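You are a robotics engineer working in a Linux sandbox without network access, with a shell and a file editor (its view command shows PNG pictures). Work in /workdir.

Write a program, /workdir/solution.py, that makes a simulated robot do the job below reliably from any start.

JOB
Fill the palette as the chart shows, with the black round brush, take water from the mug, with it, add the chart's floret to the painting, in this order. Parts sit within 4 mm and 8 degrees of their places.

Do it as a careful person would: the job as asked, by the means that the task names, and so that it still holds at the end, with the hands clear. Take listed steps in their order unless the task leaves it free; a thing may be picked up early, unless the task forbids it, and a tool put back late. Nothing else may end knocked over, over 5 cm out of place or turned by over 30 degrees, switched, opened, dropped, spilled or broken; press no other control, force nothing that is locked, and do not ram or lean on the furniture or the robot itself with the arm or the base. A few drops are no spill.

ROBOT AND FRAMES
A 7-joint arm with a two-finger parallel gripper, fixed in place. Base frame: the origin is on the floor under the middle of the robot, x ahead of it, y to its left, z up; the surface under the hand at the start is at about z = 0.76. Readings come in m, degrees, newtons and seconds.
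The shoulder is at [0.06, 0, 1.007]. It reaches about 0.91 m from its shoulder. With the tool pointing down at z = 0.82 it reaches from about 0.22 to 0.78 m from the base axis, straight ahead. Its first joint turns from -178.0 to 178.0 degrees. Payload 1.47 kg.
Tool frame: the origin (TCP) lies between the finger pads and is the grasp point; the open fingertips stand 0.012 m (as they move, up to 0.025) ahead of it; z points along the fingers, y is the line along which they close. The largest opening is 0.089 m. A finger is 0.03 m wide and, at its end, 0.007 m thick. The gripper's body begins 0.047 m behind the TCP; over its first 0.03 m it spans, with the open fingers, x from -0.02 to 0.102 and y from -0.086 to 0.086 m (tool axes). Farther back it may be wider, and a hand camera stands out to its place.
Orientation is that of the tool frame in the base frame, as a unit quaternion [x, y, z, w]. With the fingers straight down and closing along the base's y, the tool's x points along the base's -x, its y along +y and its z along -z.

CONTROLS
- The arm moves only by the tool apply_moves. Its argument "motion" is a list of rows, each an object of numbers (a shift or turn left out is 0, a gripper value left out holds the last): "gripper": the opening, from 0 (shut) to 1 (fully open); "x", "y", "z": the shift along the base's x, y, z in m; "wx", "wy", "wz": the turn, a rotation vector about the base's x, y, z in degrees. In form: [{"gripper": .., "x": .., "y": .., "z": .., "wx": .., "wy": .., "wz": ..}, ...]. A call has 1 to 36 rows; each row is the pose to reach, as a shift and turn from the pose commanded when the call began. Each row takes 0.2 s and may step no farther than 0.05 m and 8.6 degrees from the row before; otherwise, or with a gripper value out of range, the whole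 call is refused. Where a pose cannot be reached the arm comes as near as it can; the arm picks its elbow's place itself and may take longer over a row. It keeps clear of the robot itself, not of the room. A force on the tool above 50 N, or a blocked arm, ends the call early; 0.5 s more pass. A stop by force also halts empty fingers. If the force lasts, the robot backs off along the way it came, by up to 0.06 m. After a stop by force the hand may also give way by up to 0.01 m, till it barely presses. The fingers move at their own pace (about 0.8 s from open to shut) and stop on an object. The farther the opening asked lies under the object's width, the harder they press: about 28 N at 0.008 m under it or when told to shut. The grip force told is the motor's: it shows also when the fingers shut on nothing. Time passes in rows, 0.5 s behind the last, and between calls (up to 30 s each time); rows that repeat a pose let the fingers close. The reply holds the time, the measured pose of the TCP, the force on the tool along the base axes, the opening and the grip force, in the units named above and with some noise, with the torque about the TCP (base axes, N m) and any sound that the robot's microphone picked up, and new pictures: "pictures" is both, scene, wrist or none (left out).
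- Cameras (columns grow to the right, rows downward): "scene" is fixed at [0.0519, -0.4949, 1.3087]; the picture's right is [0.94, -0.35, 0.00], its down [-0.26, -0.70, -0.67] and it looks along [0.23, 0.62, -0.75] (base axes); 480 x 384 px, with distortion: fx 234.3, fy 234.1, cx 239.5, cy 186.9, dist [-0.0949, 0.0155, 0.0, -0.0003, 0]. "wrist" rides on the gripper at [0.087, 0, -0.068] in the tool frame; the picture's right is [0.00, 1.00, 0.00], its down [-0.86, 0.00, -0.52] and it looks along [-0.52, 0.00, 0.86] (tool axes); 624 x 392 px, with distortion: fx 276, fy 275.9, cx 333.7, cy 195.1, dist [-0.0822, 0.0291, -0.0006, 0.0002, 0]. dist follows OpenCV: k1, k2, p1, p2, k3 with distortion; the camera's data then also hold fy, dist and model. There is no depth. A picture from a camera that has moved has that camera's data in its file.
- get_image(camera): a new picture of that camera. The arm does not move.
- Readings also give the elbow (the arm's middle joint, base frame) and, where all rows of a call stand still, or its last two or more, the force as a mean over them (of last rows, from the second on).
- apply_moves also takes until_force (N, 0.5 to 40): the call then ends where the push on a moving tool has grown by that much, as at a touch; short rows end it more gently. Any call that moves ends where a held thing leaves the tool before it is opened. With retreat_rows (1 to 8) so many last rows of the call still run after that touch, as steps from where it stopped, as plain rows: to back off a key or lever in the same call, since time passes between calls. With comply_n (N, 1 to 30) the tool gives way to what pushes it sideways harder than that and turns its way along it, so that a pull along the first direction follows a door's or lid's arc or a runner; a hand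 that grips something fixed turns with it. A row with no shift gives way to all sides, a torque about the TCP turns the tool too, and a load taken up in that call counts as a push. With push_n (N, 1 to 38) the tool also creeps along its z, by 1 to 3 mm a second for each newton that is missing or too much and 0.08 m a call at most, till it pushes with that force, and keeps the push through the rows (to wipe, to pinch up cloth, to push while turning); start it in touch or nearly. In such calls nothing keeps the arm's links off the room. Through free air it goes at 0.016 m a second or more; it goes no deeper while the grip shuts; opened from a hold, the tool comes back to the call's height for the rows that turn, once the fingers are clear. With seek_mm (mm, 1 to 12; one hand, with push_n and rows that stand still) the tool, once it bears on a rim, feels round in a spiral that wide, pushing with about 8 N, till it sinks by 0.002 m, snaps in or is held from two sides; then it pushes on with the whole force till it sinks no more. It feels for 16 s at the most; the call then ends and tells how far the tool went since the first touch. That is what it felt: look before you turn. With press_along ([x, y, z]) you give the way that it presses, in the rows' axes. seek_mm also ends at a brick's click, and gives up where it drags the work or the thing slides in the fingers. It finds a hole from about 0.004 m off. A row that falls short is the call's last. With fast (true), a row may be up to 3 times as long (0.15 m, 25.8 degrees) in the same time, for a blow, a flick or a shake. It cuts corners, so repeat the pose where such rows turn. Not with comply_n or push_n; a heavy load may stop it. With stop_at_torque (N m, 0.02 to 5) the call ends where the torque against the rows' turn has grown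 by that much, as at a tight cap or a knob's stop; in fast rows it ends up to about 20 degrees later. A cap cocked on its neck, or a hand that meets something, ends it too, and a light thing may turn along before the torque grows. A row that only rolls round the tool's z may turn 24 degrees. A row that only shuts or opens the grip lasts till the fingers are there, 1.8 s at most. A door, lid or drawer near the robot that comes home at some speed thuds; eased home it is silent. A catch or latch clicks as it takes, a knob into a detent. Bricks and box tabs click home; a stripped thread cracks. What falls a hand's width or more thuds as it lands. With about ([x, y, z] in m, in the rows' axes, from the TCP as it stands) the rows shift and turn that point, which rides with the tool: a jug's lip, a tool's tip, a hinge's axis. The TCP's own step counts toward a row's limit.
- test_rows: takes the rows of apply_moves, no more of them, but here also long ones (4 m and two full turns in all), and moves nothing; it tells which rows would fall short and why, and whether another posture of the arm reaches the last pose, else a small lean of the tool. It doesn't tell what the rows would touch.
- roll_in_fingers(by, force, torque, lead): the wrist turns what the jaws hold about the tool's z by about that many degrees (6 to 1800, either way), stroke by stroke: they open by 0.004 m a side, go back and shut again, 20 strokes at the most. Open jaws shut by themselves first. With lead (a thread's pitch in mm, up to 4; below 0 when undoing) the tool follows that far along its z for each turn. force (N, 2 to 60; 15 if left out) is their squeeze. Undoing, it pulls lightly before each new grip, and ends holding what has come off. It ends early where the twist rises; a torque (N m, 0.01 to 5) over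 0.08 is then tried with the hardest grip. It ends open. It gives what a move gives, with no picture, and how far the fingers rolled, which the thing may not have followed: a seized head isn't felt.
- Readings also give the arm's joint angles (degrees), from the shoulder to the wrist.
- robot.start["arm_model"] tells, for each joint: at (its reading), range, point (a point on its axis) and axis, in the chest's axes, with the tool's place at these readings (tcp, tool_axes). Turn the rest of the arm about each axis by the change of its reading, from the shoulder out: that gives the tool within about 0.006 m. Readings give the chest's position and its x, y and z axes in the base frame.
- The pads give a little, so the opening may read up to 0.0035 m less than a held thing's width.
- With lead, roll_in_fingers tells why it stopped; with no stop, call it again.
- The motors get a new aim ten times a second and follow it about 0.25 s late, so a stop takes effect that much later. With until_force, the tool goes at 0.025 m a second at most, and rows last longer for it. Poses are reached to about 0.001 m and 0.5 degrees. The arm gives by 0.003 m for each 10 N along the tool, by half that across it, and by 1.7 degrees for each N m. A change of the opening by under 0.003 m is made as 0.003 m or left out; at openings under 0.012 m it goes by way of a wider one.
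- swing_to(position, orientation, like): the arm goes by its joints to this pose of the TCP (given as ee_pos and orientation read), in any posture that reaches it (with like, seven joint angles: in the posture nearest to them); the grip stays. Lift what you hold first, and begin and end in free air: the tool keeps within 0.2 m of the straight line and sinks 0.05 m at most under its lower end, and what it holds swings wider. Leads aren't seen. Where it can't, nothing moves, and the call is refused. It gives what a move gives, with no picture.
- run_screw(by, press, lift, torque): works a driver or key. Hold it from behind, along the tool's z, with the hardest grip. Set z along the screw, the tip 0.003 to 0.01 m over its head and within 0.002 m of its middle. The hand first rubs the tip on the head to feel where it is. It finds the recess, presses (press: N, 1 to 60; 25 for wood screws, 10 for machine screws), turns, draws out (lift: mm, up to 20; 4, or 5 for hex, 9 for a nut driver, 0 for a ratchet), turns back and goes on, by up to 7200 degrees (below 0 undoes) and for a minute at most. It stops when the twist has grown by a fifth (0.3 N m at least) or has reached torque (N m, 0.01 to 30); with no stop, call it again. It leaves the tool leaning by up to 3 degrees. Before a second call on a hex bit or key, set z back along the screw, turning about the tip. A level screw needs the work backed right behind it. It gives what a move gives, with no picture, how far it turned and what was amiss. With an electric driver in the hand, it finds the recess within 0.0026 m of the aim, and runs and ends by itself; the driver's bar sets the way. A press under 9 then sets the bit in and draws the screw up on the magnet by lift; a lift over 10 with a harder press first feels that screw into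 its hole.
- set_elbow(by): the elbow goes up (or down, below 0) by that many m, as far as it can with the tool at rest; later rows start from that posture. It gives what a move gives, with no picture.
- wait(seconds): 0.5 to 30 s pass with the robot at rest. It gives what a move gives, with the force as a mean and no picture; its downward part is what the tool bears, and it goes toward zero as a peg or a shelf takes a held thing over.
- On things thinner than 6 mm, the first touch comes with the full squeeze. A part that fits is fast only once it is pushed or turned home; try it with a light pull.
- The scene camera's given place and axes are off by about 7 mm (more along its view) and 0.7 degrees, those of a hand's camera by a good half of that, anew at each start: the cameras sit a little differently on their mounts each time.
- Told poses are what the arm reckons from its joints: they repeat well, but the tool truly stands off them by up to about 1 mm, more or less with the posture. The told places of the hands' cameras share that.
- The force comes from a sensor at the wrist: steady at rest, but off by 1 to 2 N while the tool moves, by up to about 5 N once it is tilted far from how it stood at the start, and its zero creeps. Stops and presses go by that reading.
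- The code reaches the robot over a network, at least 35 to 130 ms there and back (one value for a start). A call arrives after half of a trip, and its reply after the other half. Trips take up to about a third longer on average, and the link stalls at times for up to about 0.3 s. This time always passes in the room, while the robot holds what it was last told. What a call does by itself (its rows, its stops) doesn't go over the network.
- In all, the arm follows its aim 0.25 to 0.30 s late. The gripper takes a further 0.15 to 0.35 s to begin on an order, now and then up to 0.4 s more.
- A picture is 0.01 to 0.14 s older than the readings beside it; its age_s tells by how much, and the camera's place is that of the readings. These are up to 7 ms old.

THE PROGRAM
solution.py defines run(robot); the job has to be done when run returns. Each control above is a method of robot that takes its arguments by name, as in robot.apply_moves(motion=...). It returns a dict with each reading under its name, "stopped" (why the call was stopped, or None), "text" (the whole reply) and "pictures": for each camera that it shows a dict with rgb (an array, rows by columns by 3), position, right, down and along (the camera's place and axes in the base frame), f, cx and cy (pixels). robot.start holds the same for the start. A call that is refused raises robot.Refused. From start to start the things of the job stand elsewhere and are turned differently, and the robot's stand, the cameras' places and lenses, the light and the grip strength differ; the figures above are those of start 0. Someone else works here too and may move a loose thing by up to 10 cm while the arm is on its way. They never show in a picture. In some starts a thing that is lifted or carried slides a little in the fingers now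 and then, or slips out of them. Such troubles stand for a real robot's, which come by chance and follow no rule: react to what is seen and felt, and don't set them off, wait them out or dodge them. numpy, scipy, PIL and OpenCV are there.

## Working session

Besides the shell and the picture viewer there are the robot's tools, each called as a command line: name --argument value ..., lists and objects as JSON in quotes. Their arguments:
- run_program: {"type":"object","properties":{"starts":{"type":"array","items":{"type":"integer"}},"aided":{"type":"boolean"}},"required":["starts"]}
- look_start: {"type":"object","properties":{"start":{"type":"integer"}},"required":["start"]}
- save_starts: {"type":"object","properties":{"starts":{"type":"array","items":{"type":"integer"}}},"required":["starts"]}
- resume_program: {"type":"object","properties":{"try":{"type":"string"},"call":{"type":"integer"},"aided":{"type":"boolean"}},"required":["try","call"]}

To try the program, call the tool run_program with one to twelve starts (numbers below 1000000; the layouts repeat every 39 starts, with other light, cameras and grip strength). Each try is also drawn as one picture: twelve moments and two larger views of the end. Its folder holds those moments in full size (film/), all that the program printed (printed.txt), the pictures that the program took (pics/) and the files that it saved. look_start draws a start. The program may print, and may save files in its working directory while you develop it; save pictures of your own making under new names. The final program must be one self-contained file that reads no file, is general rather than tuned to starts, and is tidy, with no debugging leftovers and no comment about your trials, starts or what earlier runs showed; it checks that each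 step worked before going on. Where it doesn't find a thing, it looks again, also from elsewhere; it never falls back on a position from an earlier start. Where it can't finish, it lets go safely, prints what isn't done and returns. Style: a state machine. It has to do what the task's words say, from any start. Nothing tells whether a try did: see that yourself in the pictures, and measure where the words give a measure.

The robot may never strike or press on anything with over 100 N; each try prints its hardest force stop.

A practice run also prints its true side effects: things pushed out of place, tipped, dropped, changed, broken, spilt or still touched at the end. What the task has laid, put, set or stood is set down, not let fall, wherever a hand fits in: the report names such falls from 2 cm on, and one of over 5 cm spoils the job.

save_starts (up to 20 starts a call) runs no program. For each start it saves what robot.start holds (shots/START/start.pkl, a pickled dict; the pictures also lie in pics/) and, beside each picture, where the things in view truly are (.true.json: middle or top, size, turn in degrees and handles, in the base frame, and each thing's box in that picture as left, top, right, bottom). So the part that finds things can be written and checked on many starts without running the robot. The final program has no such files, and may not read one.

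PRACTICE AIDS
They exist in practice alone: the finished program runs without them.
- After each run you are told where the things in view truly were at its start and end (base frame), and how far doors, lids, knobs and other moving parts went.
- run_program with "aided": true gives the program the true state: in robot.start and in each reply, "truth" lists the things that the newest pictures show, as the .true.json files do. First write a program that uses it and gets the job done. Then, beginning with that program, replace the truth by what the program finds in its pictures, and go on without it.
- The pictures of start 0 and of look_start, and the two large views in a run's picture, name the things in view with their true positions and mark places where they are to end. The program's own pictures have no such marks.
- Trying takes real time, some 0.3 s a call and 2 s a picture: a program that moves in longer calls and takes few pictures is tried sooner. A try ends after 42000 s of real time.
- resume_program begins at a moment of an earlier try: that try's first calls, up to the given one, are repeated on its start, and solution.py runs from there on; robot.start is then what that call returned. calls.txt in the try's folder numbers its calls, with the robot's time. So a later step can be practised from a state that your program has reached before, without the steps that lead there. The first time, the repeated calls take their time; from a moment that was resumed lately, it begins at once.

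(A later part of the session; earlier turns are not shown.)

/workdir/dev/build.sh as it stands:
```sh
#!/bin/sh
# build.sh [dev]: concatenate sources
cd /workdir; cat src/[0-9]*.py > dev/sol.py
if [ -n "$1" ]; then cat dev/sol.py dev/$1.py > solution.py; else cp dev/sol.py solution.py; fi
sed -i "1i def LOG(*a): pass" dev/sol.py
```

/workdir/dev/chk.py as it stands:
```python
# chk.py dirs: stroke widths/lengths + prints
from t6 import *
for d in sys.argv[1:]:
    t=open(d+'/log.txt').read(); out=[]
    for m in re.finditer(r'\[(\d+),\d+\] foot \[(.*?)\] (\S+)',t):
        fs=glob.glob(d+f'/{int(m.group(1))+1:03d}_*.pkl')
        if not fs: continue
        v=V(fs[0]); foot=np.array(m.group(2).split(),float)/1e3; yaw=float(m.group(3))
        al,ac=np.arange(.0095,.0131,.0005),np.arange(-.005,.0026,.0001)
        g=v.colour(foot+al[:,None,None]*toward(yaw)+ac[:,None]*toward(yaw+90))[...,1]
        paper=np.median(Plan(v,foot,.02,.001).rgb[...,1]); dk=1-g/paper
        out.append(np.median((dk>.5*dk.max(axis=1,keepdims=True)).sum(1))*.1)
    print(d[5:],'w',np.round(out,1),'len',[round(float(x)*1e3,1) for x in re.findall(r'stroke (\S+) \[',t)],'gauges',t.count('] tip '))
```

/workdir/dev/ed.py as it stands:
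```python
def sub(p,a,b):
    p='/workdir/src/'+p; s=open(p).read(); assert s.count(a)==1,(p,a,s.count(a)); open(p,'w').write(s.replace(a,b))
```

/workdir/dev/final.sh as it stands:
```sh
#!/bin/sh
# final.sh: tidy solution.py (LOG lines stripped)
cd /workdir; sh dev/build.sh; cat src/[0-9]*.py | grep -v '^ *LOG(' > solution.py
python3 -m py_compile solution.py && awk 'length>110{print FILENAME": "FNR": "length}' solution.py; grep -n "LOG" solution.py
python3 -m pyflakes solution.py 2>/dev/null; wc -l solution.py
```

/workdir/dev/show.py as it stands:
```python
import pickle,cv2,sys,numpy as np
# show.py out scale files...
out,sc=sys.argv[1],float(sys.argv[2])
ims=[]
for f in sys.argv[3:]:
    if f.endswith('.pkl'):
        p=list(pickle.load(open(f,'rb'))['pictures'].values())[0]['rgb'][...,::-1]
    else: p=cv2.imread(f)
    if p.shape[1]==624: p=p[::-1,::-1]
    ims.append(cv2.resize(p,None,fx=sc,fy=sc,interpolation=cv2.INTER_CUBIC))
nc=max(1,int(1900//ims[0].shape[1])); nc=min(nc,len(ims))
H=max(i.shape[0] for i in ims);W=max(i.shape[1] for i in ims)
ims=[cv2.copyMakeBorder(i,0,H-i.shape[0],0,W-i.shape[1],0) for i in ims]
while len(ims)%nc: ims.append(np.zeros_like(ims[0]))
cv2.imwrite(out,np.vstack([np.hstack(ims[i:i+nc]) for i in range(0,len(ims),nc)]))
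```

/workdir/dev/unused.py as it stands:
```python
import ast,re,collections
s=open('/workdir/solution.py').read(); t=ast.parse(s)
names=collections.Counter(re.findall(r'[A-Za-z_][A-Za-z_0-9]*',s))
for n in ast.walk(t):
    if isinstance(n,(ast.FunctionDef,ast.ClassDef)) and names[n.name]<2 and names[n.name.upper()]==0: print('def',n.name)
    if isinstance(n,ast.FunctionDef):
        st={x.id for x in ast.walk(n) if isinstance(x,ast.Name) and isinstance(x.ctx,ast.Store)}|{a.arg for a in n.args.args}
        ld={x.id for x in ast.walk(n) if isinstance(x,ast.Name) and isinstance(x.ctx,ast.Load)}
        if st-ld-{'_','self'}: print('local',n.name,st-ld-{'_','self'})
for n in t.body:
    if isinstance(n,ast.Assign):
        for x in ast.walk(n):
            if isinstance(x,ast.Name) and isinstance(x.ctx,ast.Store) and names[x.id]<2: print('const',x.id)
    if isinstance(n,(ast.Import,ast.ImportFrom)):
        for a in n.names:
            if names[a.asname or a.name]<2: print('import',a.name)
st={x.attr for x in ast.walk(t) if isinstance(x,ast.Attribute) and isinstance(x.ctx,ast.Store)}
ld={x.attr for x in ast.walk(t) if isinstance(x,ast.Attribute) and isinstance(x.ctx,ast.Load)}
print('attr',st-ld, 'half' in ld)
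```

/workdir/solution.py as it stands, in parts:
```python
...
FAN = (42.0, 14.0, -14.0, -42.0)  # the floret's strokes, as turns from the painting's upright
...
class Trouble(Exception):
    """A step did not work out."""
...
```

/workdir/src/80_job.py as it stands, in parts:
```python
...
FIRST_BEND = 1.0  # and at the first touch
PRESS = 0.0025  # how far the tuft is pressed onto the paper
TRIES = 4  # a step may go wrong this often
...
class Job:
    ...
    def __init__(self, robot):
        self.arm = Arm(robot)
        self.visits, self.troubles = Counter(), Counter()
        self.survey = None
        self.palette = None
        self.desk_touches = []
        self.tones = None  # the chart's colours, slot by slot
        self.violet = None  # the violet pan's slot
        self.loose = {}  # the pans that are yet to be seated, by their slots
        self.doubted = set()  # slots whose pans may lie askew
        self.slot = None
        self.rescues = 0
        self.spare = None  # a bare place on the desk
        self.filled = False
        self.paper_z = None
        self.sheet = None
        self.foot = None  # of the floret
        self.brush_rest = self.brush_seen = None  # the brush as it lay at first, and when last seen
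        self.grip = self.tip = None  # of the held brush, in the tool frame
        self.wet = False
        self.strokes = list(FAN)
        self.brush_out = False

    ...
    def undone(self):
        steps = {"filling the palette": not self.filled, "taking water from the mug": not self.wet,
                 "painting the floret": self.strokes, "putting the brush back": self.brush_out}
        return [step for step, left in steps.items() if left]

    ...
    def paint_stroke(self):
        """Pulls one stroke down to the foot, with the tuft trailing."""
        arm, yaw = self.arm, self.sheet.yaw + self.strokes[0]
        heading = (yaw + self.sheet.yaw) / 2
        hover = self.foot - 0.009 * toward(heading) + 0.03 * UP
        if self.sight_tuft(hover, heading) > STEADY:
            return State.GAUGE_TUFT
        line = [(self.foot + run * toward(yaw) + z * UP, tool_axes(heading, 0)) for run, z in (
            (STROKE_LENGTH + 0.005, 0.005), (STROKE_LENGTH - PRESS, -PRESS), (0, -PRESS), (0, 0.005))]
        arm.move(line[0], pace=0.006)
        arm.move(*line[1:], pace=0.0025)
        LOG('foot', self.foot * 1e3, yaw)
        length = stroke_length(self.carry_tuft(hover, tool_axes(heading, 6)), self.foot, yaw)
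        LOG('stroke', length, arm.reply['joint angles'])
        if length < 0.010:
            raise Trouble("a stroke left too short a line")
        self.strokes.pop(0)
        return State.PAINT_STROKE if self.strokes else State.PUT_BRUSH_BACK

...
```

run_program --starts '[43,45,35]' --aided true

```text
start 43: the program ran to its end; ended at 512 s after 246 calls; force stops 0; side effects: none; picture: runs/028_start43/film.png
truly, at the start (base frame, m): lemon yellow paint pan middle [0.566, 0.179, 0.764], turned -96.0 degrees; yellow ochre paint pan middle [0.559, -0.246, 0.764], turned -88.0 degrees; orange paint pan middle [0.482, -0.247, 0.764], turned -60.0 degrees; scarlet paint pan middle [0.628, 0.21, 0.764], turned -94.0 degrees; rose paint pan middle [0.557, -0.192, 0.764], turned -64.0 degrees; violet paint pan middle [0.633, 0.17, 0.764], turned -90.0 degrees; ultramarine paint pan middle [0.625, -0.209, 0.764], turned -83.0 degrees; turquoise paint pan middle [0.485, 0.207, 0.764], turned -74.0 degrees; sap green paint pan middle [0.631, -0.16, 0.764], turned -106.0 degrees; burnt sienna paint pan middle [0.5, 0.158, 0.764], turned -92.0 degrees; blue grey paint pan middle [0.563, 0.221, 0.764], turned -95.0 degrees; lamp black paint pan middle [0.484, -0.16, 0.764], turned -87.0 degrees; black round brush middle [0.755, -0.056, 0.774], turned -57.0 degrees; marbled mug middle [0.784, -0.229, 0.812], turned -85.0 degrees; begun flower painting middle [0.799, -0.003, 0.769], its own corners [[0.728, 0.075, 0.769], [0.701, -0.041, 0.769], [0.871, -0.081, 0.769], [0.898, 0.035, 0.769]], 100% lying open; folding palette middle [0.574, 0.003, 0.766], turned -101.0 degrees
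truly, at the end (base frame, m): lemon yellow paint pan middle [0.612, 0.094, 0.766], turned -101.0 degrees; yellow ochre paint pan middle [0.605, 0.057, 0.766], turned -101.0 degrees; orange paint pan middle [0.597, 0.018, 0.766], turned -101.0 degrees; scarlet paint pan middle [0.591, -0.019, 0.766], turned -101.0 degrees; rose paint pan middle [0.583, -0.056, 0.766], turned -101.0 degrees; violet paint pan middle [0.576, -0.095, 0.766], turned -101.0 degrees; ultramarine paint pan middle [0.575, 0.102, 0.766], turned -101.0 degrees; turquoise paint pan middle [0.567, 0.065, 0.766], turned -101.0 degrees; sap green paint pan middle [0.559, 0.026, 0.766], turned -102.0 degrees; burnt sienna paint pan middle [0.552, -0.011, 0.766], turned -101.0 degrees; blue grey paint pan middle [0.546, -0.048, 0.766], turned -101.0 degrees; lamp black paint pan middle [0.538, -0.087, 0.766], turned -101.0 degrees; black round brush middle [0.756, -0.056, 0.774], turned -57.0 degrees; marbled mug middle [0.784, -0.229, 0.812], turned -85.0 degrees; begun flower painting middle [0.8, -0.003, 0.769], its own corners [[0.728, 0.075, 0.769], [0.701, -0.041, 0.769], [0.872, -0.08, 0.769], [0.898, 0.036, 0.769]], 100% lying open; folding palette middle [0.575, 0.004, 0.766], turned -101.0 degrees
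truly, parts that move: palette lid turns from 0 (shut) to 180 (open) degrees: 180 at the start, 180 to 180 on the way, 180 at the end; pad cover turns from 0 (shut) to 184 (open) degrees: -0 at the start, -0 to -0 on the way, -0 at the end; brush tuft turns from 0 (shut) to 75 (open) degrees: 0 at the start, 0 to 0 on the way, 0 at the end
[51] TEST DROP 1
[52] WET_BRUSH: the brush slipped out of the fingers
[90] The job is done.

start 45: the program ran to its end; ended at 543 s after 251 calls; force stops 0; side effects: none; picture: runs/028_start45/film.png
truly, at the start (base frame, m): lemon yellow paint pan middle [0.526, 0.217, 0.764], turned -81.0 degrees; yellow ochre paint pan middle [0.514, -0.2, 0.764], turned -88.0 degrees; orange paint pan middle [0.46, -0.17, 0.764], turned -94.0 degrees; scarlet paint pan middle [0.596, 0.274, 0.764], turned -99.0 degrees; rose paint pan middle [0.511, -0.137, 0.764], turned -81.0 degrees; violet paint pan middle [0.578, 0.223, 0.764], turned -101.0 degrees; ultramarine paint pan middle [0.569, -0.188, 0.764], turned -79.0 degrees; turquoise paint pan middle [0.426, 0.28, 0.764], turned -77.0 degrees; sap green paint pan middle [0.571, -0.126, 0.764], turned -86.0 degrees; burnt sienna paint pan middle [0.474, 0.225, 0.764], turned -111.0 degrees; blue grey paint pan middle [0.493, 0.268, 0.764], turned -92.0 degrees; lamp black paint pan middle [0.446, -0.115, 0.764], turned -78.0 degrees; black round brush middle [0.705, -0.006, 0.774], turned -57.0 degrees; marbled mug middle [0.717, -0.208, 0.812], turned -102.0 degrees; begun flower painting middle [0.75, 0.047, 0.769], its own corners [[0.678, 0.125, 0.769], [0.651, 0.009, 0.769], [0.821, -0.031, 0.769], [0.848, 0.085, 0.769]], 100% lying open; blotting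 cloth middle [0.538, -0.337, 0.763], its own corners [[0.446, -0.258, 0.763], [0.458, -0.425, 0.763], [0.625, -0.414, 0.766], [0.613, -0.248, 0.763]], 100% lying open
truly, at the end (base frame, m): lemon yellow paint pan middle [0.562, 0.145, 0.766], turned -100.0 degrees; yellow ochre paint pan middle [0.556, 0.106, 0.766], turned -101.0 degrees; orange paint pan middle [0.549, 0.068, 0.766], turned -100.0 degrees; scarlet paint pan middle [0.541, 0.031, 0.766], turned -100.0 degrees; rose paint pan middle [0.535, -0.008, 0.766], turned -101.0 degrees; violet paint pan middle [0.527, -0.045, 0.766], turned -101.0 degrees; ultramarine paint pan middle [0.524, 0.152, 0.766], turned -101.0 degrees; turquoise paint pan middle [0.518, 0.114, 0.766], turned -101.0 degrees; sap green paint pan middle [0.511, 0.076, 0.766], turned -101.0 degrees; burnt sienna paint pan middle [0.503, 0.039, 0.766], turned -102.0 degrees; blue grey paint pan middle [0.497, 0.0, 0.766], turned -101.0 degrees; lamp black paint pan middle [0.488, -0.038, 0.766], turned -101.0 degrees; black round brush middle [0.705, -0.006, 0.774], turned -57.0 degrees; marbled mug middle [0.717, -0.208, 0.812], turned -102.0 degrees; begun flower painting middle [0.75, 0.047, 0.769], its own corners [[0.678, 0.125, 0.769], [0.651, 0.009, 0.769], [0.821, -0.031, 0.769], [0.848, 0.085, 0.769]], 100% lying open; folding palette middle [0.525, 0.053, 0.766], turned -101.0 degrees
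truly, parts that move: palette lid turns from 0 (shut) to 180 (open) degrees: 180 at the start, 180 to 180 on the way, 180 at the end; pad cover turns from 0 (shut) to 184 (open) degrees: -0 at the start, -0 to -0 on the way, -0 at the end; brush tuft turns from 0 (shut) to 75 (open) degrees: 0 at the start, -1.9 to 0 on the way, 0 at the end
[54] TEST DROP 3
[55] WET_BRUSH: the brush slipped out of the fingers
[89] The job is done.

start 35: the program ran to its end; ended at 628 s after 304 calls; force stops 0; side effects: none; picture: runs/028_start35/film.png
truly, at the start (base frame, m): lemon yellow paint pan middle [0.512, 0.27, 0.764], turned -78.0 degrees; yellow ochre paint pan middle [0.5, -0.12, 0.764], turned -71.0 degrees; orange paint pan middle [0.425, -0.14, 0.764], turned -81.0 degrees; scarlet paint pan middle [0.586, 0.309, 0.764], turned -77.0 degrees; rose paint pan middle [0.52, -0.069, 0.764], turned -95.0 degrees; violet paint pan middle [0.592, 0.261, 0.764], turned -78.0 degrees; ultramarine paint pan middle [0.551, -0.146, 0.764], turned -97.0 degrees; turquoise paint pan middle [0.424, 0.332, 0.764], turned -92.0 degrees; sap green paint pan middle [0.584, -0.057, 0.764], turned -96.0 degrees; burnt sienna paint pan middle [0.431, 0.264, 0.764], turned -89.0 degrees; blue grey paint pan middle [0.514, 0.316, 0.764], turned -90.0 degrees; lamp black paint pan middle [0.433, -0.074, 0.764], turned -63.0 degrees; black round brush middle [0.705, 0.044, 0.774], turned -57.0 degrees; marbled mug middle [0.728, -0.158, 0.812], turned -73.0 degrees; begun flower painting middle [0.75, 0.097, 0.769], its own corners [[0.678, 0.175, 0.769], [0.651, 0.059, 0.769], [0.821, 0.019, 0.769], [0.848, 0.135, 0.769]], 100% lying open; folding palette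 middle [0.524, 0.103, 0.766], turned -101.0 degrees
truly, at the end (base frame, m): lemon yellow paint pan middle [0.563, 0.193, 0.766], turned -101.0 degrees; yellow ochre paint pan middle [0.556, 0.157, 0.766], turned -101.0 degrees; orange paint pan middle [0.549, 0.118, 0.766], turned -101.0 degrees; scarlet paint pan middle [0.541, 0.08, 0.766], turned -101.0 degrees; rose paint pan middle [0.534, 0.043, 0.766], turned -101.0 degrees; violet paint pan middle [0.528, 0.004, 0.766], turned -101.0 degrees; ultramarine paint pan middle [0.524, 0.201, 0.766], turned -101.0 degrees; turquoise paint pan middle [0.518, 0.163, 0.766], turned -101.0 degrees; sap green paint pan middle [0.51, 0.126, 0.766], turned -101.0 degrees; burnt sienna paint pan middle [0.503, 0.088, 0.766], turned -101.0 degrees; blue grey paint pan middle [0.495, 0.05, 0.766], turned -100.0 degrees; lamp black paint pan middle [0.489, 0.011, 0.766], turned -101.0 degrees; black round brush middle [0.704, 0.042, 0.774], turned 124.0 degrees; marbled mug middle [0.728, -0.158, 0.812], turned -73.0 degrees; begun flower painting middle [0.749, 0.097, 0.769], its own corners [[0.677, 0.175, 0.769], [0.65, 0.059, 0.769], [0.82, 0.019, 0.769], [0.847, 0.135, 0.769]], 100% lying open; folding palette middle [0.525, 0.103, 0.766], turned -101.0 degrees
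truly, parts that move: palette lid turns from 0 (shut) to 180 (open) degrees: 180 at the start, 180 to 180 on the way, 180 at the end; brush tuft turns from 0 (shut) to 75 (open) degrees: 0 at the start, -0.2 to 0.2 on the way, 0 at the end; pad cover turns from 0 (shut) to 184 (open) degrees: -0 at the start, -0 to -0 on the way, -0 at the end
[10] GRIP_PAN: the pan is not where it was
[85] TEST DROP 13
[86] PAINT_STROKE: the brush slipped out of the fingers
[117] The job is done.
```

```bash
cd /workdir; python3 dev/chk.py runs/028_*; python3 dev/show.py v/a.png 1.4 $(ls runs/028_start35/*grip_brush.pkl | head -1) $(ls runs/028_start35/*put_brush_back.pkl | tail -1)
```

```text
028_start35 w [3.8 3.9 3.4 3.3 3.2] len [15.5, 15.5, 24.5, 15.5] gauges 2
028_start43 w [3.7 3.4 3.5 3.9] len [16.5, 17.5, 16.0, 16.5] gauges 1
028_start45 w [3.1 3.2 3.3 3.8] len [14.5, 15.5, 15.5, 15.5] gauges 1
```

View /workdir/v/a.png

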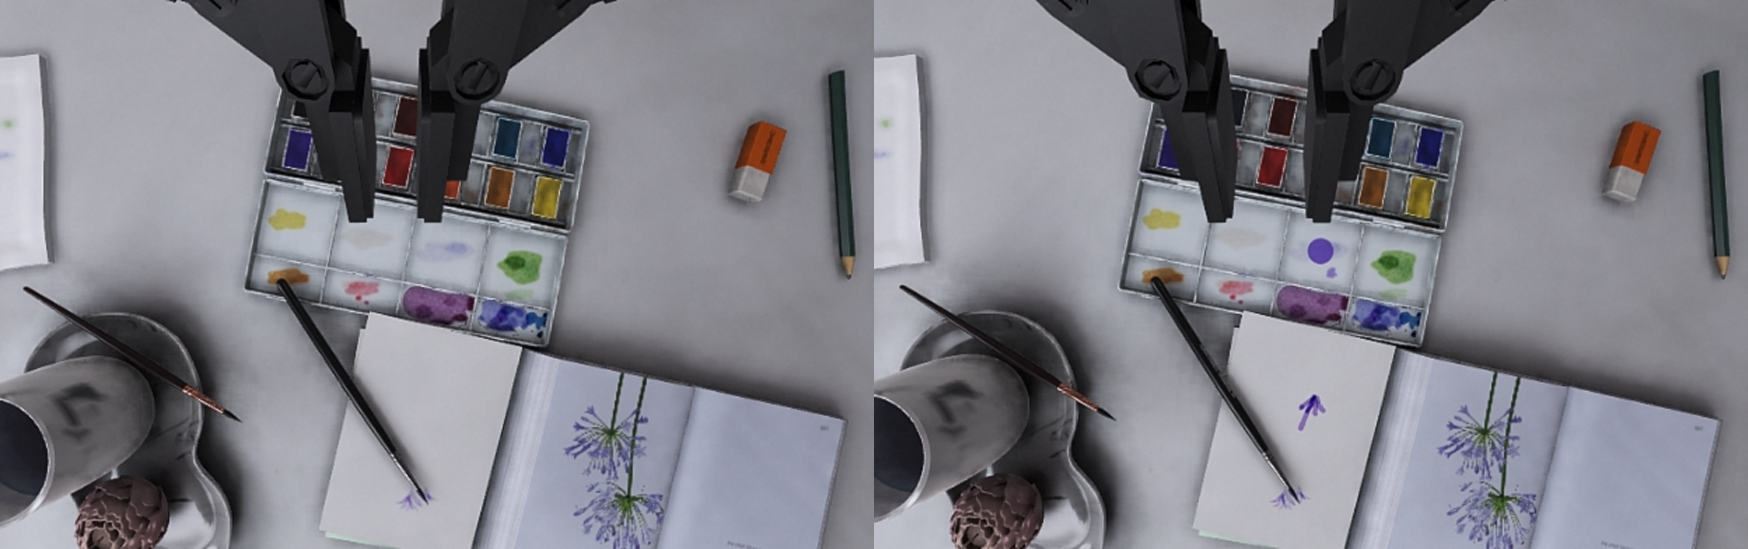

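```bash
cd /workdir && cat > dev/e1.py <<'EOF'
from ed import sub
sub('80_job.py', "PRESS = 0.0025", "PRESS = 0.0024")
sub('80_job.py', '''        self.strokes = list(FAN)
''', '''        self.strokes = list(FAN)  # that are yet to be painted
        self.overlong = False
''')
sub('80_job.py', '''            raise Trouble("a stroke left too short a line")
''', '''            raise Trouble("a stroke left a short or broken line")
        self.overlong |= length > 0.020
''')
sub('80_job.py', '''                 "painting the floret": self.strokes, "putting the brush back": self.brush_out}
''', '''                 "painting the floret": self.strokes, "keeping its strokes within 2 cm": self.overlong,
                 "putting the brush back": self.brush_out}
''')
sub('80_job.py', "keeping its strokes", "keeping the strokes")
EOF
python3 dev/e1.py; sh dev/final.sh; python3 dev/unused.py; grep -n "TEST\|pickle\|open(" solution.py
```

```text
1518 solution.py
attr set() False
```

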